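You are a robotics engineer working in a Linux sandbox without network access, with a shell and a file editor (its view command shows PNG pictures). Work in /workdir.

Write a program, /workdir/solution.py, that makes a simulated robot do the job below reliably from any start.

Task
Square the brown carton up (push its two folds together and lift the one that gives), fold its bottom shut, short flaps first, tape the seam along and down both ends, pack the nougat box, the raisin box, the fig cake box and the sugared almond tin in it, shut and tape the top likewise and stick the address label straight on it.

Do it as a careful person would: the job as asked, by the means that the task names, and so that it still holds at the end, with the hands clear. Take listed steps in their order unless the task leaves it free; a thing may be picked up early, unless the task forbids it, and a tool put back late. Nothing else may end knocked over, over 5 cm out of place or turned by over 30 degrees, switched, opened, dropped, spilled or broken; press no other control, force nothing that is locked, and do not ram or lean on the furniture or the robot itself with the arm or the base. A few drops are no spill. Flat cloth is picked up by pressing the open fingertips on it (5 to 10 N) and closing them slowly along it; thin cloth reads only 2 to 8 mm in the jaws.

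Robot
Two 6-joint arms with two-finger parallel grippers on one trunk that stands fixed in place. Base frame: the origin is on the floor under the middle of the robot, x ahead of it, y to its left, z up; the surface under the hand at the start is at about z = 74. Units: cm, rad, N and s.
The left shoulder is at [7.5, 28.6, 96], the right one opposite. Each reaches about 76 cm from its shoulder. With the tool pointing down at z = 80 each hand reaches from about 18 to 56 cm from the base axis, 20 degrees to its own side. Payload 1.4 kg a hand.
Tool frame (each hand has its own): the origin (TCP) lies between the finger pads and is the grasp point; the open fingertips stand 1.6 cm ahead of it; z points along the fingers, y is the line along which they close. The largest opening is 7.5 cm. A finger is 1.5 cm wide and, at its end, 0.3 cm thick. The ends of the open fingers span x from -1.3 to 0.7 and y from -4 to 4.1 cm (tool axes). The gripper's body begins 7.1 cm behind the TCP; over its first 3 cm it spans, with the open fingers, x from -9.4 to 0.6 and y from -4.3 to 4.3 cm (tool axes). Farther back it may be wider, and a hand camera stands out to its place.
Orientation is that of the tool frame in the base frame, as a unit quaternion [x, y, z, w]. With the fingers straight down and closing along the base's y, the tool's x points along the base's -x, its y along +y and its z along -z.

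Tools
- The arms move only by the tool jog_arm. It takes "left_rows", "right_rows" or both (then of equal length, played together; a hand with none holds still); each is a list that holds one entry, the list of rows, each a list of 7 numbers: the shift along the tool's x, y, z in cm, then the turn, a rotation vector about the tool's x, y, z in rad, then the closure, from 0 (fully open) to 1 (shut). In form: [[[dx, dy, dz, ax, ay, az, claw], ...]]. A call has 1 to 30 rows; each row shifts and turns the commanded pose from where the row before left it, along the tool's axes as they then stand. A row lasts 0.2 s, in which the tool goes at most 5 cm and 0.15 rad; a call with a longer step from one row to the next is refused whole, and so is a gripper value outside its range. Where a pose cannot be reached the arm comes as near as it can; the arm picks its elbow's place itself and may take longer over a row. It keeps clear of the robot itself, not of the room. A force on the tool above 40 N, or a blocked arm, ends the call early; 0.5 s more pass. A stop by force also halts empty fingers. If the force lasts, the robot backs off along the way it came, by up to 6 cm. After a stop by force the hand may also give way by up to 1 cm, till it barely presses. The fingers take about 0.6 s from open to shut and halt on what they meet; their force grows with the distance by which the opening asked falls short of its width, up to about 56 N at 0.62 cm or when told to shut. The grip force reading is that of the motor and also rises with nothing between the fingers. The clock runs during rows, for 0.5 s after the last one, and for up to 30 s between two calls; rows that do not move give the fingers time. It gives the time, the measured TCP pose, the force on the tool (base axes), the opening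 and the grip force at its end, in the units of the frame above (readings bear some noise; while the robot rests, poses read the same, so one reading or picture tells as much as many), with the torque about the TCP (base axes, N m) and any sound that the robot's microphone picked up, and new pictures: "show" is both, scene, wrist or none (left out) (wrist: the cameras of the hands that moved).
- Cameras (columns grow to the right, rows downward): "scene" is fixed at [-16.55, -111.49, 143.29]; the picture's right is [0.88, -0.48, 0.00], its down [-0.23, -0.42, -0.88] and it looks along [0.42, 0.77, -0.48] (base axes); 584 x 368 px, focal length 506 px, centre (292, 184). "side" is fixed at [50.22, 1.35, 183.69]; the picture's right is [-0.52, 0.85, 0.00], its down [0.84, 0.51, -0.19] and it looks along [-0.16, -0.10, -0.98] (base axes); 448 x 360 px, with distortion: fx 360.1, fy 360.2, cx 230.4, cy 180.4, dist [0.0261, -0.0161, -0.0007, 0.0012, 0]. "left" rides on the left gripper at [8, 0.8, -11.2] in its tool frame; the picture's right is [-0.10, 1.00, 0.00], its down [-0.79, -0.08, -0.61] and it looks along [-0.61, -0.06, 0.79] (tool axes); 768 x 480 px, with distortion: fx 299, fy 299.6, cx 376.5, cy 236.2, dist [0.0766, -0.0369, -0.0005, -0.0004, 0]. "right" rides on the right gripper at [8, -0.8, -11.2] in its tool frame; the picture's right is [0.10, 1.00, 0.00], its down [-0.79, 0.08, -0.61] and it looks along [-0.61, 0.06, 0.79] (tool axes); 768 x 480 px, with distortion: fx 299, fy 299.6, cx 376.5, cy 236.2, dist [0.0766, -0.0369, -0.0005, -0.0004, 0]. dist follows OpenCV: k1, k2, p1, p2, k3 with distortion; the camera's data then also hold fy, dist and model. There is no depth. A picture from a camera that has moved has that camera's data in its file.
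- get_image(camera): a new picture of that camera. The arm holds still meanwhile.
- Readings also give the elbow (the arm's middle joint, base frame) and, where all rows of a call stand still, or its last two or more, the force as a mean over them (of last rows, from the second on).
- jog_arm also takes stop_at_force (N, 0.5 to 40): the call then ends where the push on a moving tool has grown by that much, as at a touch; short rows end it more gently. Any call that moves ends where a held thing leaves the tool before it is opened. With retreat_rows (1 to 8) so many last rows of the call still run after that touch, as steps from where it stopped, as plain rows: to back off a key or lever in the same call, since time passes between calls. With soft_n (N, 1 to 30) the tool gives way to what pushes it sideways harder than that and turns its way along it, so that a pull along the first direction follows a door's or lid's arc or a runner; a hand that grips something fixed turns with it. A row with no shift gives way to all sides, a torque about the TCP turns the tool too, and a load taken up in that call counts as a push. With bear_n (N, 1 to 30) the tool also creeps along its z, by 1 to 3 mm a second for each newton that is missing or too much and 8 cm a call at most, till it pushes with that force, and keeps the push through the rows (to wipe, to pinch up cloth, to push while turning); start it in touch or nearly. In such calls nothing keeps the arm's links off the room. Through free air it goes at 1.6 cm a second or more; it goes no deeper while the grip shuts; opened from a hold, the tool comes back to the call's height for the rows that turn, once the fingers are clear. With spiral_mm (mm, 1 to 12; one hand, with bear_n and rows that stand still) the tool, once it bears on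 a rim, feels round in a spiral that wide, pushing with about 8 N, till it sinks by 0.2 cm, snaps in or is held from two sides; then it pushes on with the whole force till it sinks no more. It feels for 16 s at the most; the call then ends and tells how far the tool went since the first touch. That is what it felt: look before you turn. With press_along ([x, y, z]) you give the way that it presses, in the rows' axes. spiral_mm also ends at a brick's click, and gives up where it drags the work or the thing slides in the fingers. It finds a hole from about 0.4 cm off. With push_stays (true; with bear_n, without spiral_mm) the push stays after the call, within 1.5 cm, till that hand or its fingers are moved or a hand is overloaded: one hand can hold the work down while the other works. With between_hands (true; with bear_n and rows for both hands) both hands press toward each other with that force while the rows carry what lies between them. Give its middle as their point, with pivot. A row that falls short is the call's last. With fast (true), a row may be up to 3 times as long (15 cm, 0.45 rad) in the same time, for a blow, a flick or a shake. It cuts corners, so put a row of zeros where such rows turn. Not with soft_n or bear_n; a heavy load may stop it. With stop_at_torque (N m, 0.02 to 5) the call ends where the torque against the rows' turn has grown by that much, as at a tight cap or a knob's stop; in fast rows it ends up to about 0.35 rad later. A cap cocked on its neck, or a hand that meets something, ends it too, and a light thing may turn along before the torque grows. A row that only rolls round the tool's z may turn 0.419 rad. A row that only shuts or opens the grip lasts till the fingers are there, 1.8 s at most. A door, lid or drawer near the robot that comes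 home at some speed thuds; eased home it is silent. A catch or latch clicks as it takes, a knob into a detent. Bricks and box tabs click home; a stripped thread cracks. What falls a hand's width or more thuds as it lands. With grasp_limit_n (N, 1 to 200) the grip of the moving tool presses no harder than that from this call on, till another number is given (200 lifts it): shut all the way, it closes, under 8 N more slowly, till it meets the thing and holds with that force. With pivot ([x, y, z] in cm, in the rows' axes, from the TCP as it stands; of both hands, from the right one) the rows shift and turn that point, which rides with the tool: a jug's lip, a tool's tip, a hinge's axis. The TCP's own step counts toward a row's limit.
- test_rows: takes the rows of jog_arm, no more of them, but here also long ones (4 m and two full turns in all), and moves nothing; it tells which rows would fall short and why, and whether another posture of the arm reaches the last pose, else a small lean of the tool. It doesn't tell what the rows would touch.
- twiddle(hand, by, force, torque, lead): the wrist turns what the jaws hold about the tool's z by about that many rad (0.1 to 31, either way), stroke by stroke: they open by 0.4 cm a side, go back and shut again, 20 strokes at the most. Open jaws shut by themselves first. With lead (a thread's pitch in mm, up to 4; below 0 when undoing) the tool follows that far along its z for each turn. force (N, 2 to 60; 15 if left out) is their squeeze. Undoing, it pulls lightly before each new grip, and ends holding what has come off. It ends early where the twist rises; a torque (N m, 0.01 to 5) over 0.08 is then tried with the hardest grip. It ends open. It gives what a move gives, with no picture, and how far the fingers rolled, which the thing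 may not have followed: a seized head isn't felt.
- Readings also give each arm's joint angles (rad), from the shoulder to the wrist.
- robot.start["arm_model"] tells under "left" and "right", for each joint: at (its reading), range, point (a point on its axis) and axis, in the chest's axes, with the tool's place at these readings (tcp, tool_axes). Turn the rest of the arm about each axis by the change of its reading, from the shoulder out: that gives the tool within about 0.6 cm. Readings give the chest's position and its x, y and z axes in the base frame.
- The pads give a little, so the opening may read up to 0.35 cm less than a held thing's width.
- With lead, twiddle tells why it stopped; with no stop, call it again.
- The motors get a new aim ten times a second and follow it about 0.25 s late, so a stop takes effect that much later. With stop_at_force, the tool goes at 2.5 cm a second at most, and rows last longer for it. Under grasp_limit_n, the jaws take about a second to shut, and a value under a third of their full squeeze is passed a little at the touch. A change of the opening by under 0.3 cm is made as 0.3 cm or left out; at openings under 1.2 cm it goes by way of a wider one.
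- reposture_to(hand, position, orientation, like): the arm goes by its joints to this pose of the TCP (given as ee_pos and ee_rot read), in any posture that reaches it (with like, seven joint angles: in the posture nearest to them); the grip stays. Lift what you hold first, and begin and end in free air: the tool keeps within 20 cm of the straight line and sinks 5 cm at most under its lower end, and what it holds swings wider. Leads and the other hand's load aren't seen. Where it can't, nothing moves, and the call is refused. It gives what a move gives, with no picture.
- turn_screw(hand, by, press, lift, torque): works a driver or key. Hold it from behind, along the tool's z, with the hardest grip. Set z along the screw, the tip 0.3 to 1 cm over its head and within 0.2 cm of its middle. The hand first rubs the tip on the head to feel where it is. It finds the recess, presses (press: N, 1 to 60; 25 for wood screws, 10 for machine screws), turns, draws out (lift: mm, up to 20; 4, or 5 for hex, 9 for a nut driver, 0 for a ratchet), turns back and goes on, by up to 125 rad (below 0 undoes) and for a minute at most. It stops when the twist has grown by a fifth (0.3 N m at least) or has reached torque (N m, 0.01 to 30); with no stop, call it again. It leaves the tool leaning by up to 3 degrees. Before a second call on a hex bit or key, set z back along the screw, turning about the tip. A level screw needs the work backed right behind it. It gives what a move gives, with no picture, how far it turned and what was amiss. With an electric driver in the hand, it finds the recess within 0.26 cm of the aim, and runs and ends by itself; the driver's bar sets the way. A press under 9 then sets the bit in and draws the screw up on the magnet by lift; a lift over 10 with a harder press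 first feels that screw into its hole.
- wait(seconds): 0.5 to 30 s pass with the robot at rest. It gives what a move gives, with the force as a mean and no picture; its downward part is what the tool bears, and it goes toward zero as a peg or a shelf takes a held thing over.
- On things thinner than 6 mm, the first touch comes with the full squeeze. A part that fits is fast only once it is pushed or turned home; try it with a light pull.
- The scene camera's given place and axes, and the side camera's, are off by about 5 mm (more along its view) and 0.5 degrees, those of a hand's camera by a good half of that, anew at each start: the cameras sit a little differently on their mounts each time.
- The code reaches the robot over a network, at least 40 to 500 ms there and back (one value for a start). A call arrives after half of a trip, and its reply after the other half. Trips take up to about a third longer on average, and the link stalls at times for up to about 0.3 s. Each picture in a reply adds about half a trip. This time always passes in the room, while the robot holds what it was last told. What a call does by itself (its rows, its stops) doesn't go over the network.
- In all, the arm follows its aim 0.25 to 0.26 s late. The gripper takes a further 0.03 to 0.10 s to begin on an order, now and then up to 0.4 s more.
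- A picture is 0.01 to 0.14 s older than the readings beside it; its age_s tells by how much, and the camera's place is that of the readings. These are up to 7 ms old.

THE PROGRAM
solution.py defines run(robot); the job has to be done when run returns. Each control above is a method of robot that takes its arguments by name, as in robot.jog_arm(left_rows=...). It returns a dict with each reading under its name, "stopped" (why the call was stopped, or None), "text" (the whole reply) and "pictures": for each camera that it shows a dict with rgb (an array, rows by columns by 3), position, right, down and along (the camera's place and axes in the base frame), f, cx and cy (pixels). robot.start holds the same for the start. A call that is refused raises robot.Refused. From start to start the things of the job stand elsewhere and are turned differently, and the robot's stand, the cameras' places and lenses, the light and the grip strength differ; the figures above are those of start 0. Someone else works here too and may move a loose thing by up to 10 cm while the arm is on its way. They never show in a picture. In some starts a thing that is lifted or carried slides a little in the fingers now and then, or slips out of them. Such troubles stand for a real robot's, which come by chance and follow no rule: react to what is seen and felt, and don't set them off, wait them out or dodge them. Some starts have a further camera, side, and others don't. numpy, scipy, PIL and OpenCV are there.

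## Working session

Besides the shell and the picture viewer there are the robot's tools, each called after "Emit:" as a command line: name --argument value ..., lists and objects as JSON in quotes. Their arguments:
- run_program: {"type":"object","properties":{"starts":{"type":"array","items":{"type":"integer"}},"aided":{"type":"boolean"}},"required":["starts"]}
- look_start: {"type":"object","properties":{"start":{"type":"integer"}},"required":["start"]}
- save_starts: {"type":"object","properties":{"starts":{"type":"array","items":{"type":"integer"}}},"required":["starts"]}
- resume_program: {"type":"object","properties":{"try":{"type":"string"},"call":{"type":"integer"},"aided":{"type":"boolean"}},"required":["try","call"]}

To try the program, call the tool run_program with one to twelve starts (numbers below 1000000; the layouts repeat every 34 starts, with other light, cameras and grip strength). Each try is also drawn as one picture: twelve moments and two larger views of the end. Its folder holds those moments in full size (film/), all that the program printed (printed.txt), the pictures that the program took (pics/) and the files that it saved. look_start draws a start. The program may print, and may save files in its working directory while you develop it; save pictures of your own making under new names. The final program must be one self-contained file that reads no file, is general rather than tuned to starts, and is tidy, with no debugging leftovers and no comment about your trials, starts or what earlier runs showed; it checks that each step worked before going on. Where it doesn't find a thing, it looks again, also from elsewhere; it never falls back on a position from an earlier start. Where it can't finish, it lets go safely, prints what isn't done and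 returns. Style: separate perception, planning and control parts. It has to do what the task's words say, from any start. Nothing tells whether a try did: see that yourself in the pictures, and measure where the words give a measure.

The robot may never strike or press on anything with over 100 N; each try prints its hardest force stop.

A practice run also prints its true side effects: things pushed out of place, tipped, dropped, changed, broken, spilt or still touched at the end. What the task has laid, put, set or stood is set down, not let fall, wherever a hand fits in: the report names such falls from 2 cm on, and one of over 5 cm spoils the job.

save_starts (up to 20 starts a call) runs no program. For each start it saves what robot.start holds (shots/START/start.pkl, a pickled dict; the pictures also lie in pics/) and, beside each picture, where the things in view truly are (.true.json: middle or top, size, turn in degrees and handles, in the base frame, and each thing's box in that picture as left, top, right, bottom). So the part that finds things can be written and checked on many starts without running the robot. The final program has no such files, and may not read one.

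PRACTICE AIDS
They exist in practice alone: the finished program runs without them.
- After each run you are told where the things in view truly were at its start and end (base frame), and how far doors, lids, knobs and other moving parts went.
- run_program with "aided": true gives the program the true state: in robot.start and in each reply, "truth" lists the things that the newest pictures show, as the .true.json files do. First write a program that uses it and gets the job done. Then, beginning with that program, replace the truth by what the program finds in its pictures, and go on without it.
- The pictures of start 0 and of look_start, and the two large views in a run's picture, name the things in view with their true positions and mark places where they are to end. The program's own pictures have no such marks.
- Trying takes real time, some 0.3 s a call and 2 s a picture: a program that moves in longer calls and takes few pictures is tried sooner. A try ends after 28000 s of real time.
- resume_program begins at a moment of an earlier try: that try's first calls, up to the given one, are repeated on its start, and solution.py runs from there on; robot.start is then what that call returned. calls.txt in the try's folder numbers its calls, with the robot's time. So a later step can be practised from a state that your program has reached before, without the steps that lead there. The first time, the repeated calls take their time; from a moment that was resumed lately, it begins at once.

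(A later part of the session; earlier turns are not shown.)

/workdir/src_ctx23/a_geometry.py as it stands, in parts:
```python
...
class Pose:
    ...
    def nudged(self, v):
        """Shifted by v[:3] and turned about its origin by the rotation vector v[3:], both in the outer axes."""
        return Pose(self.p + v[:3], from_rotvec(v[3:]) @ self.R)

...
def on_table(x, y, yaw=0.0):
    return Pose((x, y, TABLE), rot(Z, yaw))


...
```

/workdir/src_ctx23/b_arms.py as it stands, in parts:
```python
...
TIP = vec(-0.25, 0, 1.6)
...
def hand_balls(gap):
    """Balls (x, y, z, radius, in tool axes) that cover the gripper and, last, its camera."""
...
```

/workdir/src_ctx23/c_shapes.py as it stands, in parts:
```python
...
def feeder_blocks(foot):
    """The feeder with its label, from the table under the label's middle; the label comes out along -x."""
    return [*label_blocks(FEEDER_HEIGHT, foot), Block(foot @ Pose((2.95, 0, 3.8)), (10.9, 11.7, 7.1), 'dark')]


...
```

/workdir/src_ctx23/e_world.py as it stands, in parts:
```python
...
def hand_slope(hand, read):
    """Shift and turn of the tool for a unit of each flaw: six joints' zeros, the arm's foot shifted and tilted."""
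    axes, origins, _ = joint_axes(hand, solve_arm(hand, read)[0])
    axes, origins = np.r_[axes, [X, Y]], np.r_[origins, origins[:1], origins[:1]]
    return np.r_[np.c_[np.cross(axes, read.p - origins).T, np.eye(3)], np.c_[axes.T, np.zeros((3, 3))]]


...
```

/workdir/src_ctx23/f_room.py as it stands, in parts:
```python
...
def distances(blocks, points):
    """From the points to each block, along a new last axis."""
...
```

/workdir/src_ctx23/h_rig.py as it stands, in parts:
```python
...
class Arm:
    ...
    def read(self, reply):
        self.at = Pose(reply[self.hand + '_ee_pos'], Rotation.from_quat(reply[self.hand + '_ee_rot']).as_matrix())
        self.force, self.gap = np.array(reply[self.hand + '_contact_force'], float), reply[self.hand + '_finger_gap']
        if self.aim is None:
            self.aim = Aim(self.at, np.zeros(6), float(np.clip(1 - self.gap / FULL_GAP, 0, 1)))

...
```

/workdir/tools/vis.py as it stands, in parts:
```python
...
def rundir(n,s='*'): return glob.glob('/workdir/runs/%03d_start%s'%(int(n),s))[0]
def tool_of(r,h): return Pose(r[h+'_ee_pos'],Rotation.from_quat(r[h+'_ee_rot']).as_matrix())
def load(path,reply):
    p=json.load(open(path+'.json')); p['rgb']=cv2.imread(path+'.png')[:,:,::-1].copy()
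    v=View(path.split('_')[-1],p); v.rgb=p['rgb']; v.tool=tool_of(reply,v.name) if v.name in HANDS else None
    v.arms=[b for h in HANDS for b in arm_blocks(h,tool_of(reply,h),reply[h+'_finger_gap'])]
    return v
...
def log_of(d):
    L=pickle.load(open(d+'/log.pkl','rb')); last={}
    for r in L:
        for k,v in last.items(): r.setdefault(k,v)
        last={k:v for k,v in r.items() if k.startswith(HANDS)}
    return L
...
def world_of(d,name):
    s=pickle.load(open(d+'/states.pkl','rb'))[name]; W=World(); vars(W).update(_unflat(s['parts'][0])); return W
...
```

View /workdir/runs/123_start25/film.png

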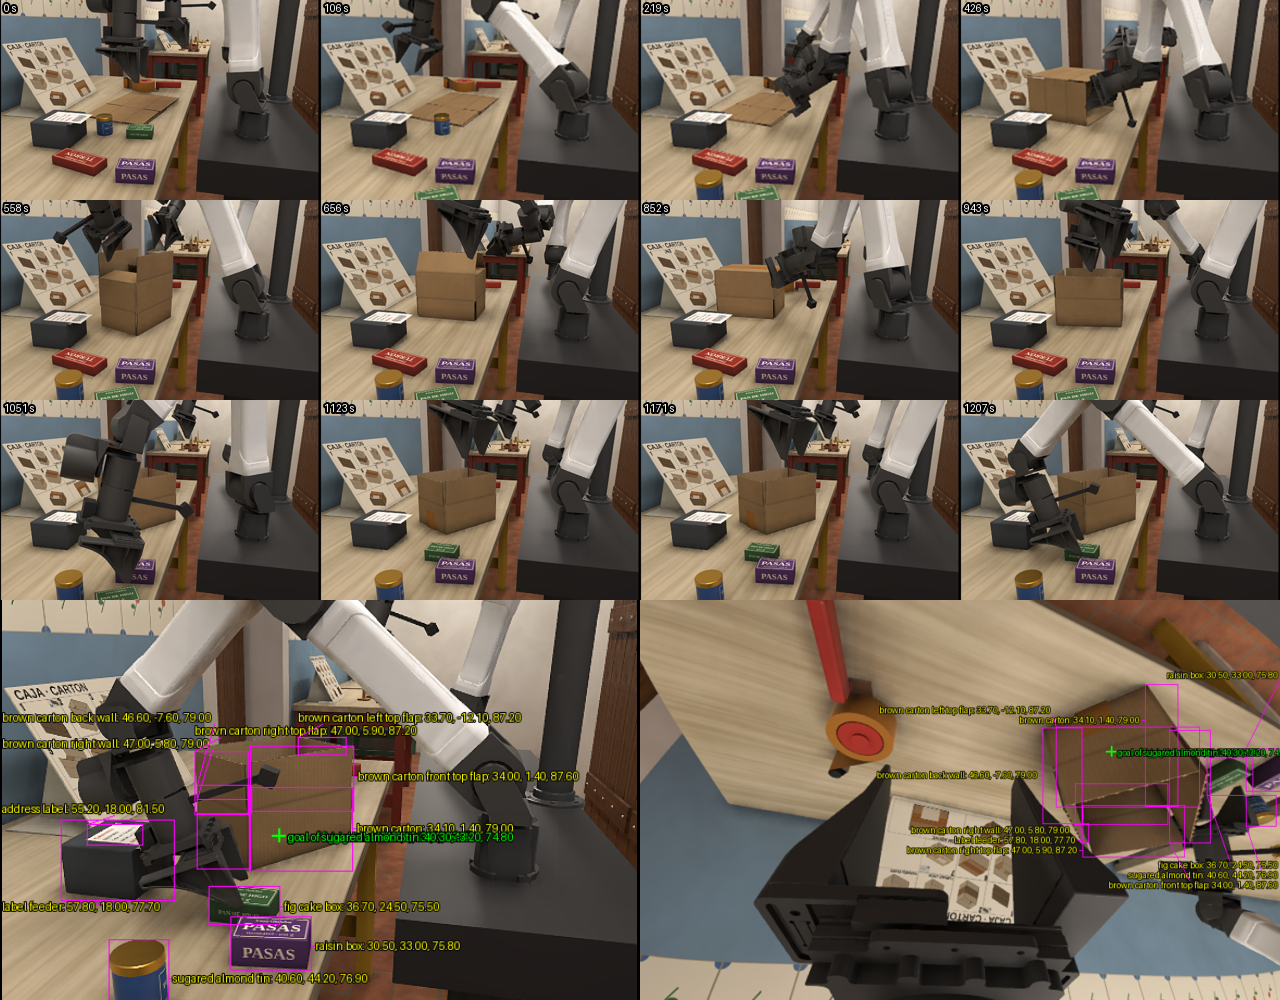

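```bash
cd /workdir; ls runs/123_start25 | grep -E "^c(6[4-9]|7)" | tr '\n' ' '; ls runs/123_start25/film; cat src/c_shapes.py; cat src/b_arms.py | sed -n '/^def arm_blocks/,$p'
```

```text
c650_left.json c650_left.png c651_scene.json c651_scene.png c652_side.json c652_side.png c664_left.json c664_left.png c665_right.json c665_right.png c666_scene.json c666_scene.png c667_side.json c667_side.png c669_left.json c669_left.png c670_scene.json c670_scene.png c671_side.json c671_side.png c683_left.json c683_left.png c684_right.json c684_right.png c685_scene.json c685_scene.png c686_side.json c686_side.png c688_left.json c688_left.png c689_scene.json c689_scene.png c690_side.json c690_side.png c703_left.json c703_left.png c704_right.json c704_right.png c705_scene.json c705_scene.png c706_side.json c706_side.png c708_left.json c708_left.png c709_scene.json c709_scene.png c710_side.json c710_side.png c723_left.json c723_left.png c724_right.json c724_right.png c725_scene.json c725_scene.png c726_side.json c726_side.png c728_left.json c728_left.png c729_scene.json c729_scene.png c730_side.json c730_side.png c743_left.json c743_left.png c744_right.json c744_right.png c745_scene.json c745_scene.png c746_side.json c746_side.png c748_left.json c748_left.png c749_scene.json c749_scene.png c750_side.json c750_side.png 00_0s.png
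01_106s.png
02_219s.png
03_426s.png
04_558s.png
05_656s.png
06_852s.png
07_943s.png
08_1051s.png
09_1123s.png
10_1171s.png
11_1207s.png


# ======================================================================================================================
# The things' shapes
# ======================================================================================================================
LENGTH, WIDTH, HEIGHT, FLAP, BOARD = 22.0, 15.0, 9.6, 7.5, 0.35
HINGE_DROP = 0.4
LABEL, FEEDER_HEIGHT = (11.4, 7.6), 7.5
BOTTOM_UP, TOP_UP = 17.15, 9.95
LONG_WALL, SHORT_WALL = (WIDTH + BOARD) / 2, (LENGTH + BOARD) / 2
GUN_ROLLER, HANDLE_Y, HANDLE_WIDTH = Pose((10.1, -5.7, 2.9)), 3.05, 2.2


def rim(blocks):
    """Points along the blocks' edges."""
    t = np.linspace(0, 1, 6)[:, None, None]
    return np.vstack([b.pose @ ((b.form[2][:, 0] * t + b.form[2][:, 1] * (1 - t)) * b.half).reshape(-1, 3) for b in blocks])


def carton_blocks(middle, shear=0.0, upper=(0, 0, 0, 0), lower=(0, 0, 0, 0)):
    """Walls and flaps about the carton's middle (x along it); flaps at +x, +y, -x and -y, their angles inward."""
    c, s = cos_sin(shear)
    blocks = []
    for i in range(4):
        long = i % 2
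        spine = Pose(vec(-s, c, 0) * WIDTH / 2, rot(Z, 90)) if long else Pose(X * LENGTH / 2, rot(Z, shear))
        wall = middle.spun(180 * (i // 2)) @ spine @ Pose(X * BOARD / 2)
        span, height = (LENGTH, HEIGHT) if long else (WIDTH, HEIGHT - 2 * HINGE_DROP)
        blocks.append(Block(wall, (BOARD, span, height), 'brown'))
        for side, angles in ((1, upper), (-1, lower)):
            hinge = wall @ Pose(Z * side * height / 2, rot(Y, -side * angles[i]))
            blocks.append(Block(hinge @ Pose(Z * side * FLAP / 2), (BOARD, span - (0 if long else 1.0), FLAP), 'brown'))
    return blocks


def lying_carton(place, shear=88.0):
    """The carton on a long wall, x along its folds; the place is the middle of the flat one."""
    c, s = cos_sin(shear)
    return carton_blocks(place @ Pose((0, (WIDTH - WIDTH * s) / 2, BOARD + WIDTH * c / 2), np.array([Z, X, Y])), shear)


def standing_carton(hinge, place, shear, *flaps):
    """The carton with its upper flaps' hinges at that height: on its open top flaps, or on its shut bottom."""
    return carton_blocks(place @ Pose(Z * (hinge - HEIGHT / 2)), shear, flaps, [90 * (hinge == TOP_UP)] * 4)


def toppled_carton(place):
    """The carton on a short wall, with its shut bottom toward +x."""
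    return carton_blocks(place @ Pose(Z * (SHORT_WALL + BOARD / 2), rot(Y, -90)), lower=[90] * 4)


class Ware:
    """The shape of one of the goods as it lies: its size along x, across and upward."""

    def __init__(self, paint, *size):
        self.paint, self.size = paint, size
        self.round = paint == 'tin' and size[0] == size[1]
        self.rolls = paint == 'tin' and not self.round
        self.yaws = [0] if self.round else list(range(-90, 90, 12))

    def __call__(self, foot):
        middle = foot @ Pose(Z * self.size[2] / 2, rot(Y, 90 * self.rolls))
        return [Block(middle, self.size[::-1 if self.rolls else 1], self.paint, DRUM if self.paint == 'tin' else BOX)]

    def likeness(self, foot):
        """What shows of it from above."""
        return [Block(foot @ Pose(Z * self.size[2] / 2), self.size, *(('gold', DRUM) if self.round else (self.paint, BOX)))]

    def tipped(self):
        length, width, height = self.size
        return Ware(self.paint, *((height, width, length) if self.paint == 'tin' else (length, height, width)))


TIN = 'sugared almond tin'
GOODS = {'nougat box': Ware('red', 13.0, 5.2, 2.4), 'fig cake box': Ware('green', 8.0, 5.0, 3.0),
         'raisin box': Ware('purple', 8.5, 5.0, 3.6), TIN: Ware('tin', 5.2, 5.2, 5.8)}


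def label_blocks(height, foot):
    return [Block(foot @ Pose(Z * height), (*LABEL, 0.02), 'white')]


def feeder_blocks(foot):
    """The feeder with its label, from the table under the label's middle; the label comes out along -x."""
    return [*label_blocks(FEEDER_HEIGHT, foot), Block(foot @ Pose((2.95, 0, 3.8)), (10.9, 11.7, 7.1), 'dark')]


def gun_blocks(foot):
    """The tape gun, from the table under its reel: x from the handle to the roller, y to the blade's side."""
    reel, roller = foot @ Pose(Z * GUN_ROLLER.p[2]), foot @ GUN_ROLLER
    return [Block(reel, (10.4, 10.4, 4.8), 'reel', DRUM), Block(reel @ Pose(Z * 2.5), (7.15, 7.15, 0.3), 'red', DRUM),
            Block(roller @ Pose((-22.4, HANDLE_Y, 0)), (12.8, 1.95, 2.75), 'red'), Block(roller @ Pose((-0.6, 0.8, 0)), (3.6, 4.2, 5.4))]


def table_blocks(corner):
    """The table's top from its near left corner on, with covers on its far and right sides, which are not looked for."""
    return [Block(corner @ Pose((22, -52, -0.2)), (44, 104, 0.4), 'wood'),
            Block(corner @ Pose((44, -52, -0.2)), (2, 106, 0.9)), Block(corner @ Pose((22, -104, -0.2)), (46, 2, 0.9))]


def poster_blocks(foot):
    """The instruction board, from the middle of its lower edge."""
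    return [Block(foot @ Pose(R=rot(Y, -60.8)) @ Pose((15.1, 0, -0.1)), (30.2, 42.3, 0.3), 'paper')]
def arm_blocks(hand, tool, gap):
    """Blocks that cover an arm, for what it hides in a picture."""
    _, shoulder, elbow, joint4, wrist, _ = joint_axes(hand, solve_arm(hand, tool)[0])[1]
    links = [(ARM_BASE[hand] - 10 * Z, shoulder, 9), (shoulder, elbow, 9), (elbow, joint4, 9), (joint4, wrist, 9),
             (wrist, tool @ vec(-4.4, 0, -11), 7)]
    blocks = [Block(Pose((a + b) / 2, aim(b - a, X + 0.1 * Y)), (d, d, norm(b - a) + 6), form=DRUM) for a, b, d in links]
    parts = [((-4.4, 0, -8.2), (10.4, 10.4, 3.2))]
    for x, z, wide, thick, long in ((-0.6, 0.4, 2.4, 0.9, 2.6), (-1.6, -2, 4.4, 1.7, 2.4), (-3.8, -5, 9, 2.7, 3.8)):
        parts += [((x, side * (gap + thick - 0.1) / 2, z), (wide, thick, long)) for side in (1, -1)]
    return blocks + [Block(tool @ Pose(at), size) for at, size in parts]
```

```bash
cd /workdir; sed -n '1,/^def arm_blocks/p' src/b_arms.py | sed -n '/def hand_balls/,$p' | head -40; cat src/f_room.py | sed -n '1,90p'; sed -n 1,80p tools/vis.py
```

```text
def hand_balls(gap):
    """Balls (x, y, z, radius, in tool axes) that cover the gripper and, last, its camera."""
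    finger = [(-0.25, 0.15, 1.1, 0.6), (-0.4, 0.3, -0.3, 0.9), (-2, 0.3, -0.6, 0.7), (-0.6, 0.6, -2.6, 1.1),
              (-3.6, 0.6, -2.6, 1.0), (-0.7, 1.0, -5.2, 1.3), (-3.5, 1.0, -5.2, 1.3), (-6, 0.9, -4.7, 1.2), (-8.4, 1.0, -6, 1.2)]
    body = [(x, y, -8.3, 1.7) for x in (-0.9, -4.4, -7.9) for y in (-2.9, 0, 2.9)]
    rest = [(-4.4, 0, -12, 3.1), (0.5, 0, -12.3, 1.2), (4.2, 0, -12.3, 1.2), (8.4, 0, -12, 2.1)]
    fingers = [(x, side * (y + gap / 2), z, r) for x, y, z, r in finger for side in (1, -1)]
    return np.array([(-4.4, 0, -10, 3.0)] + fingers + body + rest, float)


def arm_balls(hand, q, own):
    """Centres (n, m, 3) and radii (m) of balls that cover what rides on the tool and the arm, for n postures."""
    q = np.atleast_2d(q)
    R = turns(2, q[:, 0])
    out = R[:, :, 0]
    way = lambda a: out * np.sin(a)[:, None] + Z * np.cos(a)[:, None]
    elbow = ARM_BASE[hand] + 2 * out + UPPER_ARM * way(q[:, 1])
    joint4 = elbow + FOREARM * way(q[:, 1] + q[:, 2] - FOREARM_BEND)
    R = R @ turns(1, q[:, 1:4].sum(1) - math.pi)
    wrist = joint4 - 7.4 * R[:, :, 2]
    links = [wrist, wrist + 5.6 * R[:, :, 0], joint4, 0.7 * joint4 + 0.3 * elbow, 0.4 * joint4 + 0.6 * elbow, elbow]
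    R = R @ turns(0, q[:, 4]) @ turns(2, q[:, 5]) * (-1, 1, -1)
    tool = wrist[:, None] + (own[:, :3] - WRIST) @ R.transpose(0, 2, 1)
    return np.concatenate([tool, np.stack(links, 1)], 1), np.r_[own[:, 3], 4.2, 4.2, 5.2, 3.6, 3.8, 5.0]


def arm_blocks(hand, tool, gap):


# ======================================================================================================================
# Planning: room to move
# ======================================================================================================================
TRUNK = Block(Pose((-3, 0, 60)), (36, 82, 54))


def other(hand):
    return HANDS[hand == 'left']


def tip_at(point, R, own=TIP):
    """The tool pose with that orientation which has the fingertips, or another point of its own, at the point."""
    return Pose(np.asarray(point, float) - R @ own, R)


class Push(Pose):
    """A tool pose at which the tool is to exert a force (base axes) at a point of its own."""

    def __init__(self, pose, force=(0, 0, 0), own=TIP):
        super().__init__(pose.p, pose.R)
        self.force, self.own = np.array(force, float), np.array(own, float)


def strain(hand, pose):
    """How far the soft joints must be led past the pose for its push, short of where the arm would count as blocked."""
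    if not isinstance(pose, Push):
        return np.zeros(6)
    axes, origins, _ = joint_axes(hand, solve_arm(hand, pose)[0])
    levers = np.cross(axes, pose @ pose.own - origins)
    lead = levers @ pose.force / JOINT_STIFFNESS
    return lead * min(1.0, 8.6 / max(norm(lead @ levers), 1e-6))


def arms_apart(left, right):
    """The room that the robot's own guard sees between its arms, for pairs of postures."""
    own = np.array([(-0.4, 0, -1, 1.0), (-3.6, 0, -5.6, 2.6), (-3.5, 0, -10.5, 4.6)])
    (a, r), (b, _) = arm_balls('left', left, own), arm_balls('right', right, own)
    r = r + (0, 0, 0, 0.5, 0.7, 0.8, 0, 0, 0)
    return (norm(a[:, :, None] - b[:, None]) - r[:, None] - r).min((1, 2))


def distances(blocks, points):
    """From the points to each block, along a new last axis."""
    R, p, half = (np.array(column) for column in zip(*((b.pose.R, b.pose.p, b.half) for b in blocks)))
    drum = np.array([b.form is DRUM for b in blocks])
    local = (points @ np.hstack(R)).reshape(*points.shape[:-1], -1, 3) - np.einsum('ki,kij->kj', p, R)
    d = abs(local) - half
    d[..., drum, :2] = (norm(local[..., drum, :2]) - half[drum, 0])[..., None] * (1, 0) - (0, 99)
    return norm(np.maximum(d, 0)) + np.minimum(d.max(-1), 0)


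class Room:
    """The room of an arm, and of the balls that ride on its tool; postures are joint angles as they read."""

    def __init__(self, world, hand, own, blocks=(), balls=None):
        flaws = world.belief[hand]
        self.hand, self.own, self.blocks, self.others = hand, own, list(blocks), balls
        self.zeros, self.floor = flaws[:6], world.floor
        self.foot = Pose(ARM_BASE[hand] + flaws[8:], from_rotvec((*flaws[6:8], 0))) @ Pose(-ARM_BASE[hand])

    def posture(self, pose):
        """The posture for a tool pose, and its least margin to a joint's end or to full stretch once it pushes."""
        q, stretch = solve_arm(self.hand, self.foot.inv() @ pose)
        led = q - self.zeros + strain(self.hand, pose)
        return q - self.zeros, min((led - JOINT_LOW).min(), (JOINT_HIGH - led).min(), stretch)

    def balls(self, q):
        centres, radii = arm_balls(self.hand, q + self.zeros, self.own)
        return self.foot @ centres, radii

    def trunk_gaps(self, q):
        """For each posture: the room to the trunk and to the arm's own shoulder."""
        centres, radii = arm_balls(self.hand, q, hand_balls(0))
        trunk = TRUNK.distance(centres) - radii - 1.0
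        trunk[:, 0] -= 4.4
        return np.c_[trunk.min(1), (norm(centres - ARM_BASE[self.hand]) - radii - 8)[:, :-4].min(1)]

    def gaps(self, q):
        """For each posture: the room to the trunk, the shoulder, the table, each block and the other balls."""
        centres, radii = self.balls(q)
        d = [centres[..., 2:] - self.floor]
        if self.blocks:
            d.append(distances(self.blocks, centres))
        if self.others is not None:
            d.append((norm(centres[:, :, None] - self.others[0]) - self.others[1]).min(-1, keepdims=True) - 2.0)
        return np.c_[self.trunk_gaps(q), (np.concatenate(d, -1) - radii[:, None]).min(1)]

    def route(self, start, goal, spare):
import sys,json,glob,pickle,time,os
os.environ.setdefault('OPENBLAS_NUM_THREADS','1')
for _f in sorted(glob.glob('/workdir/src/[a-z]_*.py')): exec(compile(open(_f).read(),_f,'exec'))
np.set_printoptions(precision=2,suppress=True,linewidth=200)
def rundir(n,s='*'): return glob.glob('/workdir/runs/%03d_start%s'%(int(n),s))[0]
def tool_of(r,h): return Pose(r[h+'_ee_pos'],Rotation.from_quat(r[h+'_ee_rot']).as_matrix())
def load(path,reply):
    p=json.load(open(path+'.json')); p['rgb']=cv2.imread(path+'.png')[:,:,::-1].copy()
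    v=View(path.split('_')[-1],p); v.rgb=p['rgb']; v.tool=tool_of(reply,v.name) if v.name in HANDS else None
    v.arms=[b for h in HANDS for b in arm_blocks(h,tool_of(reply,h),reply[h+'_finger_gap'])]
    return v
def things(s):
    T={}
    for f in [f for k in range(s%34,1000,34) for f in glob.glob('/workdir/shots/%d/pics/*.true.json'%k)]:
        j=json.load(open(f))
        for t in (j if isinstance(j,list) else j['things']): T[t['name']]=t
    return T
def draw(view,e,found=None,scale=1,hid=True):
    im=cv2.resize(view.rgb[:,:,::-1],None,fx=scale,fy=scale,interpolation=cv2.INTER_CUBIC)
    if hid:
        g=np.stack(np.meshgrid(np.arange(im.shape[1]),np.arange(im.shape[0])),-1)/scale
        m=view.hidden(g,np.median(e.distance) if len(e.distance) else 200); im[m,0]=np.minimum(im[m,0].astype(int)+70,255)
    for i,(u,a,o) in enumerate(zip(e.uv,e.along,e.outer)):
        f=1 if found is None else found[i]
        col=((0,255,0) if o else (255,255,0)) if f>0.35 else ((0,0,255) if o else (255,0,255))
        cv2.line(im,*[tuple((((u+k*a+0.5)*scale-0.5)*16).round().astype(int).tolist()) for k in (-.3,.3)],col,1,cv2.LINE_AA,4)
    return im
def sheet(ims,cols,s=1,path='/workdir/view/a.png'):
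    w,h=int(ims[0].shape[1]*s),int(ims[0].shape[0]*s)
    ims=[cv2.resize(i,(w,h),interpolation=cv2.INTER_AREA) for i in ims]
    while len(ims)%cols: ims.append(ims[0]*0)
    cv2.imwrite(path,np.vstack([np.hstack(ims[i:i+cols]) for i in range(0,len(ims),cols)]))
def text(im,s): cv2.putText(im,s,(4,20),0,.7,(0,255,255),2); return im
def log_of(d):
    L=pickle.load(open(d+'/log.pkl','rb')); last={}
    for r in L:
        for k,v in last.items(): r.setdefault(k,v)
        last={k:v for k,v in r.items() if k.startswith(HANDS)}
    return L
def start_views(s):
    r=pickle.load(open('/workdir/shots/%d/start.pkl'%s,'rb')); V={}
    for n,p in r['pictures'].items():
        v=V[n]=View(n,p); v.tool=tool_of(r,n) if n in HANDS else None; v.rgb=p['rgb']; v.arms=[b for h in HANDS for b in arm_blocks(h,tool_of(r,h),r[h+'_finger_gap'])]
    return r,V
def true_flat(T):
    t=T['brown carton back wall']; return on_table(*t['centre'][:2],heading(-np.array(t['axis'])))@Pose((0,4,0))
def true_blocks(T):
    b=lying_carton(true_flat(T)@Pose(Y*3.5))
    if 'address label' in T: t=T['address label']; b+=feeder_blocks(on_table(*t['centre'][:2],t['yaw']+90))
    for n in GOODS:
        if n in T: b+=GOODS[n](on_table(*T[n]['centre'][:2],T[n]['yaw']))
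    return b
def truth_of(r):
    return {t['name'].replace('brown carton ', '').replace('brown carton', 'front wall'):t for t in r.get('truth') or []}
def true_state(T):
    """middle pose (z toward top), shear, top flaps, bottom flaps; None if too few parts"""
    th=next((T[k]['now'] for k in ('left wall','right wall') if k in T),None)
    if th is None: return None
    cs=cos_sin; d=vec(-cs(th)[0],cs(th)[1],0); n=vec(cs(th)[1],cs(th)[0],0)
    mid={'front':(vec(0,-7.5,0),-Y),'back':(vec(0,-7.5,0)+15*d,Y),'left':(vec(11,-7.5,0)+7.5*d,n),'right':(vec(-11,-7.5,0)+7.5*d,-n)}
    a,b=[],[]
    for w,(c,out) in mid.items():
        if w+' wall' in T: a.append(c); b.append(T[w+' wall']['centre'])
        for end,sg in (('bottom',-1),('top',1)):
            t=T.get('%s %s flap'%(w,end))
            if t:
                co,si=cs(t['now']); a.append(c+Z*sg*((4.8 if w in('front','back') else 4.4)+3.75*co)-out*3.75*si); b.append(t['centre'])
    if len(a)<4: return None
    a,b=np.array(a),np.array(b,float); R=Rotation.align_vectors(b-b.mean(0),a-a.mean(0))[0].as_matrix(); K=Pose(b.mean(0)-R@a.mean(0),R)
    fl=lambda end:np.array([T.get('%s %s flap'%(w,end),{}).get('now',np.nan) for w in ('left','back','right','front')])
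    return K@Pose((-7.5*cs(th)[0],-7.5+7.5*cs(th)[1],0)),90-th,fl('top'),fl('bottom')
def upright(st):
    """x,y,yaw,shear,upper flaps; height; lower flaps"""
    M,sh,top,bot=st
    if M.R[2,2]>0.97: return np.r_[M.p[:2],M.yaw,sh,top],M.p[2]-74,bot
    if M.R[2,2]<-0.97: return np.r_[M.p[:2],M.yaw,-sh,bot[[0,3,2,1]]],M.p[2]-74,top[[0,3,2,1]]

def oracle(s,goods=True):
    """a world with the true layout"""
    S=pickle.load(open('/workdir/tools/surv_s.pkl','rb'))[s%34]; T=things(s); W=World()
```

View /workdir/runs/123_start25/film/11_1207s.png

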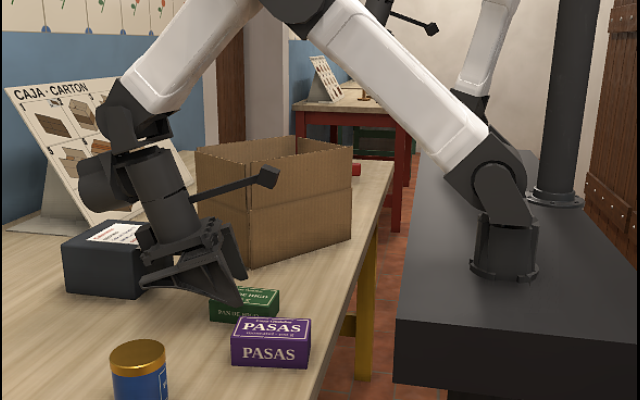

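```bash
cd /workdir; sed -n 80,140p tools/vis.py; cat > /tmp/a.py <<'E'
exec(open('/workdir/tools/vis.py').read())
d=rundir(123,25); L=log_of(d)
S=pickle.load(open(d+'/states.pkl','rb')); print(list(S))
W=world_of(d,'end') if 0 else None
for r in L:
    if r['call'] in (640,646,655,657,658,677,697):
        t=tool_of(r,'left'); t=t.nudged(hand_slope('left',t)@r['flaws']['left'])
        c=hand_balls(7.5); P=t@c[:,:3]
        F=feeder_blocks(on_table(55.2,18,0)); D=distances(F,P)-c[:,3:]
        print(r['call'],t@TIP,t.R[:,2],t.R[:,1],D.min(0),c[D.argmin(0)],r['left_torque'],r['left_contact_force'])
E
python3 /tmp/a.py
```

```text
    S=pickle.load(open('/workdir/tools/surv_s.pkl','rb'))[s%34]; T=things(s); W=World()
    if s%34==8: S['table'][1]=55
    S['gun']=np.array(S['gun'])-(0,0,3.5)
    for n in ('table','gun','poster'): W.put(n,LOOKS[n][0],S[n],[.3]*3)
    F=true_flat(T)@Pose(Y*3.5); W.put('carton',lying_carton,(*F.p[:2],F.yaw),[.3]*3)
    t=T['address label']; W.put('feeder',feeder_blocks,(*t['centre'][:2],wrap(t['yaw']+90)),[.3]*3)
    for n in GOODS if goods else ():
        if n in T: W.put(n,LOOKS[n][0],(*T[n]['centre'][:2],T[n]['yaw']),[.3]*3)
    return W

exec(open('/workdir/dev/dbg.py').read().split('#FLAT')[1])
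def world_of(d,name):
    s=pickle.load(open(d+'/states.pkl','rb'))[name]; W=World(); vars(W).update(_unflat(s['parts'][0])); return W
def view_of(d,call,W):
    L=log_of(d); f=glob.glob(d+'/c%03d_*.png'%call)[0][:-4]; r=L[[x['call'] for x in L].index(call)]
    v=load(f,r); v.arms=[b for h in HANDS for b in arm_blocks(h,W.tool(h,tool_of(r,h)),r[h+'_finger_gap'])]
    if v.name in HANDS:
        k=v.tool@W.tool(v.name,v.tool).inv(); v.arms=[Block(k@b.pose,2*b.half,None,b.form) for b in v.arms]
    W.balance(v); return v
def schedule_of(d,name):
    S=_unflat(pickle.load(open(d+'/states.pkl','rb'))[name]['parts'][2])['schedule']
    for p in [*vars(S).values(), *S.seal.values(), *S.tuck.values()]:
        if isinstance(p, Plan):
            for k, (usual, _) in p.FREE.items(): vars(p).setdefault(k, usual)
    return S
['0', '1', '2', '3', '4', '5', '6', '7', '8', '9', '10', '11', '12', '13', '14', '15', 'end']
640 [30.93 45.16 74.64] [ 0.21  0.12 -0.97] [-0.5   0.87 -0.  ] [23.66 23.65] [[-3.5  -4.75 -5.2   1.3 ]
 [-8.4  -4.75 -6.    1.2 ]] [0.05, -0.01, -0.01] [-0.2, -0.4, 1.7]
646 [37.04 24.98 74.71] [ 0.24 -0.   -0.97] [-0.  1. -0.] [5.7  8.79] [[-8.4  -4.75 -6.    1.2 ]
 [-8.4  -4.75 -6.    1.2 ]] [-0.02, -0.06, -0.01] [0.5, 0.1, 0.8]
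655 [38.55 25.29 81.75] [-0.3  -0.09 -0.95] [-0.27  0.96 -0.  ] [3.95 4.73] [[-8.4  -4.75 -6.    1.2 ]
 [-8.4  -4.75 -6.    1.2 ]] [-0.01, 0.01, -0.02] [1.4, -0.3, 0.1]
657 [37.49 24.96 77.55] [-0.31 -0.08 -0.95] [-0.26  0.96  0.  ] [0.52 3.05] [[-8.4  -4.75 -6.    1.2 ]
 [-8.4  -4.75 -6.    1.2 ]] [-0.01, 0.0, -0.01] [0.4, -0.5, 1.5]
658 [37.35 24.86 76.79] [-0.31 -0.09 -0.95] [-0.26  0.96 -0.  ] [0.42 3.11] [[-8.4  -4.75 -6.    1.2 ]
 [-8.4  -4.75 -6.    1.2 ]] [-0.41, -1.49, 0.37] [-2.5, 3.2, 11.3]
677 [37.34 24.88 76.92] [-0.32 -0.09 -0.94] [-0.26  0.97 -0.  ] [0.36 3.09] [[-8.4  -4.75 -6.    1.2 ]
 [-8.4  -4.75 -6.    1.2 ]] [-0.3, -1.18, 0.2] [-2.8, 2.7, 9.0]
697 [37.82 24.79 77.32] [-0.3  -0.11 -0.95] [-0.27  0.96 -0.03] [0.34 2.76] [[-8.4  -4.75 -6.    1.2 ]
 [-8.4  -4.75 -6.    1.2 ]] [-0.53, -1.98, 0.46] [-2.6, 4.6, 15.3]
```

View /workdir/runs/123_start25/c669_left.png

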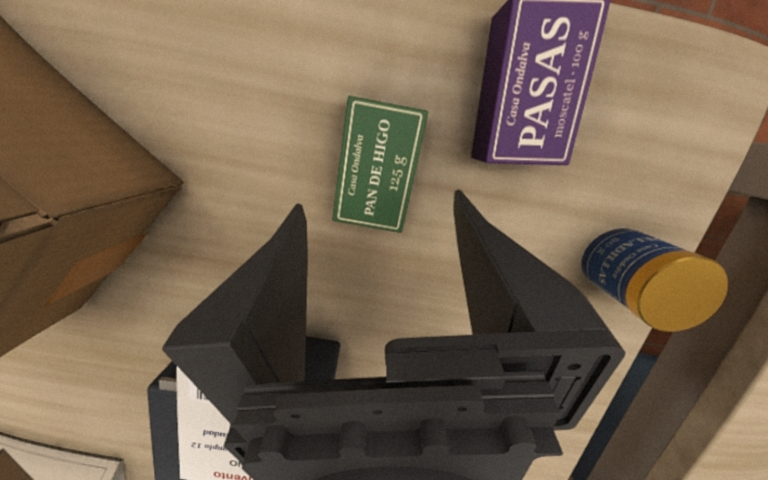

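```bash
cd /workdir; sed -n '/>> pack the nougat/,$p' runs/123_start87/trace.txt | cut -c1-210 | head -30; echo; sed -n '/>> fold the long bottom/,$p' runs/123_start32/trace.txt | cut -c1-250
```

```text
#516 >> pack the nougat box
#521 see carton rss [38.8 -9.1 7.3 1.4 0.2 -0.7 1.2 -0.4] -> [38.8 -9.2 7.5 1.3 0.9 -1.2 1 1.2] 94 0.84 TRUE [38.6 -9.4 79 ] yaw -173 sh 2 up[1 -1 -1 -1] low[90 nan nan 90] 0s
#538 see nougat box lss [36 22 0] -> [35.6 21.8 0 ] 31 0.83 TRUE [35.4 21.4 75.2] y0.0 t0 0s
#544 TROUBLE the fingers do not get down beside the nougat box take:2569 take_goods:2604 pack:2655 TRUE [38 -0.8 79 ] yaw -123 sh 2 up[nan -1 -1 -1] low[90 90 90 90]
#544 RETRY after None
#553 see carton lrss [38.2 -0.4 56.6 1.3 0.9 -1.2 1 1.2] -> [38.1 -0.6 57.1 0.9 -0.6 0.9 2.3 0.7] 158 0.80 TRUE [37.9 -0.8 79 ] yaw -123 sh 2 up[1 -1 -1 -1] low[90 nan 90 90] 1s
#557 see nougat box lss [35.6 21.8 0 ] -> [39 17.1 0.5] 27 0.79 TRUE [39 16.6 75.2] y0.0 t0 1s
#557 TROUBLE the nougat box has been moved approach:2269 take:2566 take_goods:2604 TRUE [38 -0.8 79 ] yaw -123 sh 2 up[nan -1 -1 -1] low[90 90 90 90]
#557 RETRY after None
#566 see carton lrss [38.1 -0.6 57.1 0.9 -0.6 0.9 2.2 0.7] -> [38.1 -0.5 57.2 1 0.6 1.1 2 0.7] 159 0.81 TRUE [37.9 -0.8 79 ] yaw -123 sh 2 up[1 -1 -1 -1] low[90 nan 90 90] 0s
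#570 see nougat box lss [39 17.1 0.5] -> [39.1 17 0.7] 30 0.87 TRUE [39 16.6 75.2] y0.0 t0 0s
#577 !! stopped in row 3 (left hand): the held thing left the tool; the commanded pose is now the measured one take:2575 take_goods:2604 pack:2655
#577 TROUBLE stopped in row 3 (left hand): the held thing left the tool; the commanded pose is now the measured one take:2575 take_goods:2604 pack:2655 TRUE [38 -0.8 79 ] yaw -123 sh 2 up[nan -1 -1 -1] low[90 9
#577 RETRY after None
#588 see carton lrss [38.1 -0.5 57.2 1 0.6 1.1 2 0.7] -> [38.1 -0.6 57.2 1 0 0.9 2.1 0.6] 162 0.80 TRUE [37.9 -0.8 79 ] yaw -123 sh 2 up[1 -1 -1 -1] low[90 nan 90 90] 0s
#590 colour red 0.00
#596 see nougat box lrss [39 16.4 15.7] -> [39.4 17.1 10 ] 25 0.64 TRUE [39.1 16.4 75.2] y10.0 t0 0s
#600 see nougat box lss [39.4 17.1 10 ] -> [39.3 17.7 10.3] 14 0.44 TRUE [39.1 16.4 75.2] y10.0 t0 1s
#610 TROUBLE the nougat box is not between the fingers take:2572 take_goods:2604 pack:2655 TRUE [38 -0.8 79 ] yaw -123 sh 2 up[nan -1 -1 -1] low[90 90 90 90]
#610 RETRY after None
#619 see carton lrss [38.1 -0.6 57.2 1 0 0.9 2.1 0.6] -> [38.1 -0.6 57.2 0.9 -0.5 1 2.1 0.7] 160 0.79 TRUE [37.9 -0.8 79 ] yaw -123 sh 2 up[1 -1 -1 -1] low[90 nan 90 90] 0s
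#623 see nougat box lss [39.3 17.7 10.3] -> [39.3 17.9 10.3] 14 0.42 TRUE [39.1 16.4 75.2] y10.0 t0 1s
#632 TROUBLE the nougat box is not between the fingers take:2572 take_goods:2604 pack:2655 TRUE [38 -0.8 79 ] yaw -123 sh 2 up[nan -1 -1 -1] low[90 90 90 90]
#632 RETRY after None
#641 see carton lrss [38.1 -0.6 57.2 0.9 -0.5 1 2.1 0.7] -> [38.1 -0.5 57.2 1 0.3 1 2.1 0.6] 161 0.79 TRUE [37.9 -0.8 79 ] yaw -123 sh 2 up[1 -1 -1 -1] low[90 nan 90 90] 0s
#645 see nougat box lss [39.3 17.9 10.3] -> NONE TRUE [39.1 16.4 75.2] y10.0 t0 1s
#651 see nougat box lrss [39.3 17.9 10.3] -> [38.7 17 10 ] 24 0.61 TRUE [39.1 16.4 75.2] y10.0 t0 0s
#655 see nougat box lss [38.7 17 10 ] -> [39 17.4 10.2] 14 0.45 TRUE [39.1 16.4 75.2] y10.0 t0 1s
#662 TROUBLE the nougat box is not between the fingers take:2572 take_goods:2604 pack:2655 TRUE [38 -0.8 79 ] yaw -123 sh 2 up[nan -1 -1 -1] low[90 90 90 90]
#662 END 14 pack the nougat box Trouble('the nougat box is not between the fingers') pack:2655 take_goods:2604 take:2572 check:3034 check:1848

#361 >> fold the long bottom flaps
#367 see carton lrss [45.8 -14.2 -4.4 -1.1 84.6 31.6 85.8 37 ] -> [45.8 -14.3 -4.5 -1.2 84.4 30.7 85.6 37.1] 110 0.80 TRUE [45.7 -14.5 86.4] yaw -5 sh -1 up[86 30 86 37] low[nan 1 nan 0] 0s
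#388 see carton lrss [45.9 -13.7 -5 -1.2 84.4 51 85.6 51 ] -> [45.7 -14.8 -5.4 -1 84.1 52.8 85.5 52.2] 116 0.82 TRUE [45.7 -15 86.4] yaw -5 sh -0 up[87 52 87 52] low[nan -0 -0 2] 0s
#388 TROUBLE the carton has left its place fold_longs:2557 insist:2207 run:3068 TRUE [45.7 -15 86.4] yaw -5 sh -0 up[87 52 87 52] low[nan -0 -0 2]
#388 RETRY after None
#400 see carton lrss [45.7 -14.8 -5.4 -1 84.1 52.8 85.5 52.2] -> [45.7 -14.7 -5.2 -0.4 84.1 53.5 84 51.6] 170 0.89 TRUE [45.7 -15.1 86.4] yaw -5 sh -0 up[87 52 87 52] low[nan nan -0 2] 0s
#404 see carton rss [45.7 -14.7 -5.2 -0.4 84.1 53.5 84 51.6] -> [45.7 -14.7 -4.7 -0.7 85.6 53.4 86.2 51.5] 123 0.86 TRUE [45.7 -15 86.4] yaw -5 sh -0 up[87 52 87 52] low[nan -0 -0 2] 0s
#417 see carton rss [45.9 -13.7 -5 -0.7 85.6 53.4 86.2 3 ] -> [46.7 -13.9 -6.4 -1.1 86.8 51.7 86.2 3.3] 111 0.79 TRUE [46.5 -14.2 86.7] yaw -6 sh -0 up[87 51 87 3] low[nan 0 -0 -3] 0s
#423 see carton rss [45.9 -13.7 -5 -1.1 86.8 51.7 86.2 3.3] -> [46 -13.4 -4.8 -1.1 86.2 51.3 87.3 0.1] 94 0.73 TRUE [45.8 -13.6 86.8] yaw -5 sh -0 up[87 51 87 -1] low[nan 1 -0 -3] 0s
#426 TROUBLE a long flap does not give bend_long:2511 turn_and_bend:2549 fold_longs:2553 TRUE [46.2 -16.6 86.7] yaw -10 sh -0 up[89 51 89 72] low[0 1 -0 11]
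#426 RETRY after None
#436 see carton lrss [46 -13.4 -4.8 -1.1 86 51.3 86 37 ] -> [42 -17.2 -39.2 0.4 85.6 52.6 85.1 29.8] 151 0.74 TRUE [42 -17.4 86.4] yaw -40 sh -0 up[87 51 87 29] low[0 nan -0 0] 3s
#440 see carton lss [42 -17.2 -39.2 0.4 85.6 52.6 85.1 29.8] -> [42 -17.2 -39.4 0.6 85.2 52.5 85.4 30.2] 83 0.84 TRUE [42 -17.4 86.4] yaw -40 sh -0 up[87 51 87 29] low[nan 1 -0 0] 0s
#457 see carton rss [45.9 -13.7 -5 0.6 85.2 52.5 85.4 30.2] -> [46.2 -13.5 -3.9 -0.8 85.9 52 85.6 30.1] 117 0.84 TRUE [46.1 -13.8 86.4] yaw -5 sh -0 up[87 51 87 31] low[nan 1 -0 1] 0s
#474 see carton rss [46.2 -13.5 -3.9 -0.8 86 52 86 37 ] -> [46.2 -13.9 -3.5 -0.7 85.5 51.6 85.8 32 ] 111 0.85 TRUE [46.1 -14.3 86.4] yaw -4 sh -0 up[87 51 87 33] low[nan 1 -0 2] 0s
#480 see carton lrss [46.2 -13.9 -3.5 -0.7 85.5 51.6 85.8 32 ] -> [46.2 -13.9 -3.5 -0.9 85.5 52.1 85.8 31.5] 105 0.82 TRUE [46.1 -14.3 86.4] yaw -4 sh -0 up[87 51 87 33] low[nan 1 -0 2] 0s
#497 see carton lrss [45.9 -13.7 -5 -0.9 85.5 51 85.8 51 ] -> [46 -13.4 -6 -1.4 85.2 53.7 85.7 51.3] 118 0.78 TRUE [46 -13.7 86.4] yaw -6 sh -0 up[88 53 87 50] low[nan 2 -0 0] 0s
#497 == mark 10 sim 867 real 1171
#497 >> tape the bottom
#502 see gun rss [58.7 -43.1 7.1] -> [58.7 -43.2 7.2] 81 0.74 TRUE [55.2 -44.8 76.9] y7.0 t0 0s
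#518 see carton lrss [46 -13.4 -6 -1.4 85.2 53.7 85.7 51.2] -> [46 -13.5 -5.7 -1.6 85 53.4 85.5 51.3] 136 0.79 TRUE [46 -13.7 86.4] yaw -6 sh -0 up[88 53 87 50] low[nan 2 -0 nan] gun [0.1 0.1 0.1 0.1 0.6 0.5] 46 0.65 0s
#537 heard rip
#543 see carton lrss [38.3 -12.7 -5.7 -1.6 90 88 90 88 ] -> [38.5 -12.8 -5.3 -0.1 90 88.2 89.9 90.2] 97 0.73 TRUE [38.6 -13.2 86.4] yaw -6 sh -1 up[90 89 90 90] low[nan 1 nan 0] gun [0.2 0 -0.1 0.4 -0.6 0.3] 46 0.64 0s
#547 heard snap, rip
#549 TROUBLE the tape does not run lay_seam:2756 lay_far_half:2763 tape:2719 TRUE [38.6 -13.1 86.4] yaw -5 sh -1 up[90 90 90 90] low[nan 1 nan nan]
#549 RETRY after None
#556 heard rip
#559 see carton lss [38.5 -12.8 -5.3 -0.1 90 88.2 89.9 90.2] -> [37.8 -13 -6.5 -0.2 90 84.9 89.8 84.4] 105 0.63 TRUE [37.9 -13.2 86.4] yaw -6 sh -0 up[87 53 87 52] low[0 nan nan nan] 0s
#565 see carton lrss [37.8 -13 -6.5 -0.2 90 84.9 89.8 84.4] -> [37.9 -13 -6.4 -1.1 89.8 83.5 89.7 84.5] 110 0.68 TRUE [37.8 -13.2 86.4] yaw -6 sh -0 up[87 53 87 52] low[nan 1 -0 nan] gun [0.2 0.1 -0 0.4 -0.9 0.5] 50 0.65 0s
#580 heard rip
#585 see carton lrss [36.2 -12.8 -6.4 -1.1 90 88 90 88 ] -> [36.7 -12.8 -4 -3.1 90 87.5 90 89.2] 70 0.53 TRUE [36.5 -13.1 86.7] yaw -6 sh -0 up[90 90 90 88] low[nan 2 -0 nan] gun [0.2 0.1 -0.2 0.8 -1.4 0.3] 47 0.66 2s
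#589 heard rip
#594 heard rip
#595 heard rip
#600 see carton lrss [36.7 -12.8 -4 -3.1 90 88 90 88 ] -> [37.8 -13.1 -6.1 -0.4 89.9 88 89.6 87.1] 124 0.78 TRUE [37.8 -13.3 86.4] yaw -6 sh -0 up[90 90 90 90] low[nan -0 -0 nan] gun [0.2 0 -0.1 0.2 -0.2 0.2] 46 0.64 0s
#601 heard rip, rip
#603 TROUBLE the roller has left the seam lay_seam:2755 lay_near_half:2769 tape:2720 TRUE [29.4 -13.2 86.1] z-axis 3/-49 sh 0 T[0 nan -0 1] B[90 90 90 90]
#603 RETRY after None
#607 heard snap, thud
#613 see carton lss [37.8 -13.1 -6.1 -0.4 89.9 88 89.6 87.1] -> NONE 9s
#617 see carton lss [37.8 -13.1 -6.1 -0.4 89.9 88 89.6 87.1] -> NONE 8s
#621 see carton lss [37.8 -13.1 -6.1 -0.4 89.9 88 89.6 87.1] -> NONE 8s
#625 see carton lss [37.8 -13.1 -6.1 -0.4 89.9 88 89.6 87.1] -> NONE 8s
#629 see carton lss [37.8 -13.1 -6.1 -0.4 89.9 88 89.6 87.1] -> NONE 8s
#633 see carton lss [37.8 -13.1 -6.1 -0.4 89.9 88 89.6 87.1] -> NONE 7s
#637 see carton lss [37.8 -13.1 -6.1 -0.4 89.9 88 89.6 87.1] -> NONE 9s
#637 TROUBLE the left hand cannot reach its place seek:2159 insist:2212 run:3068 
#640 see carton lss [37.8 -13.1 -6.1 -0.4 89.9 88 89.6 87.1] -> NONE 8s
#640 END 10 tape the bottom Trouble('the carton is not to be seen') run:3068 insist:2212 seek:2162
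#640 == mark end sim 1124 real 1549
```

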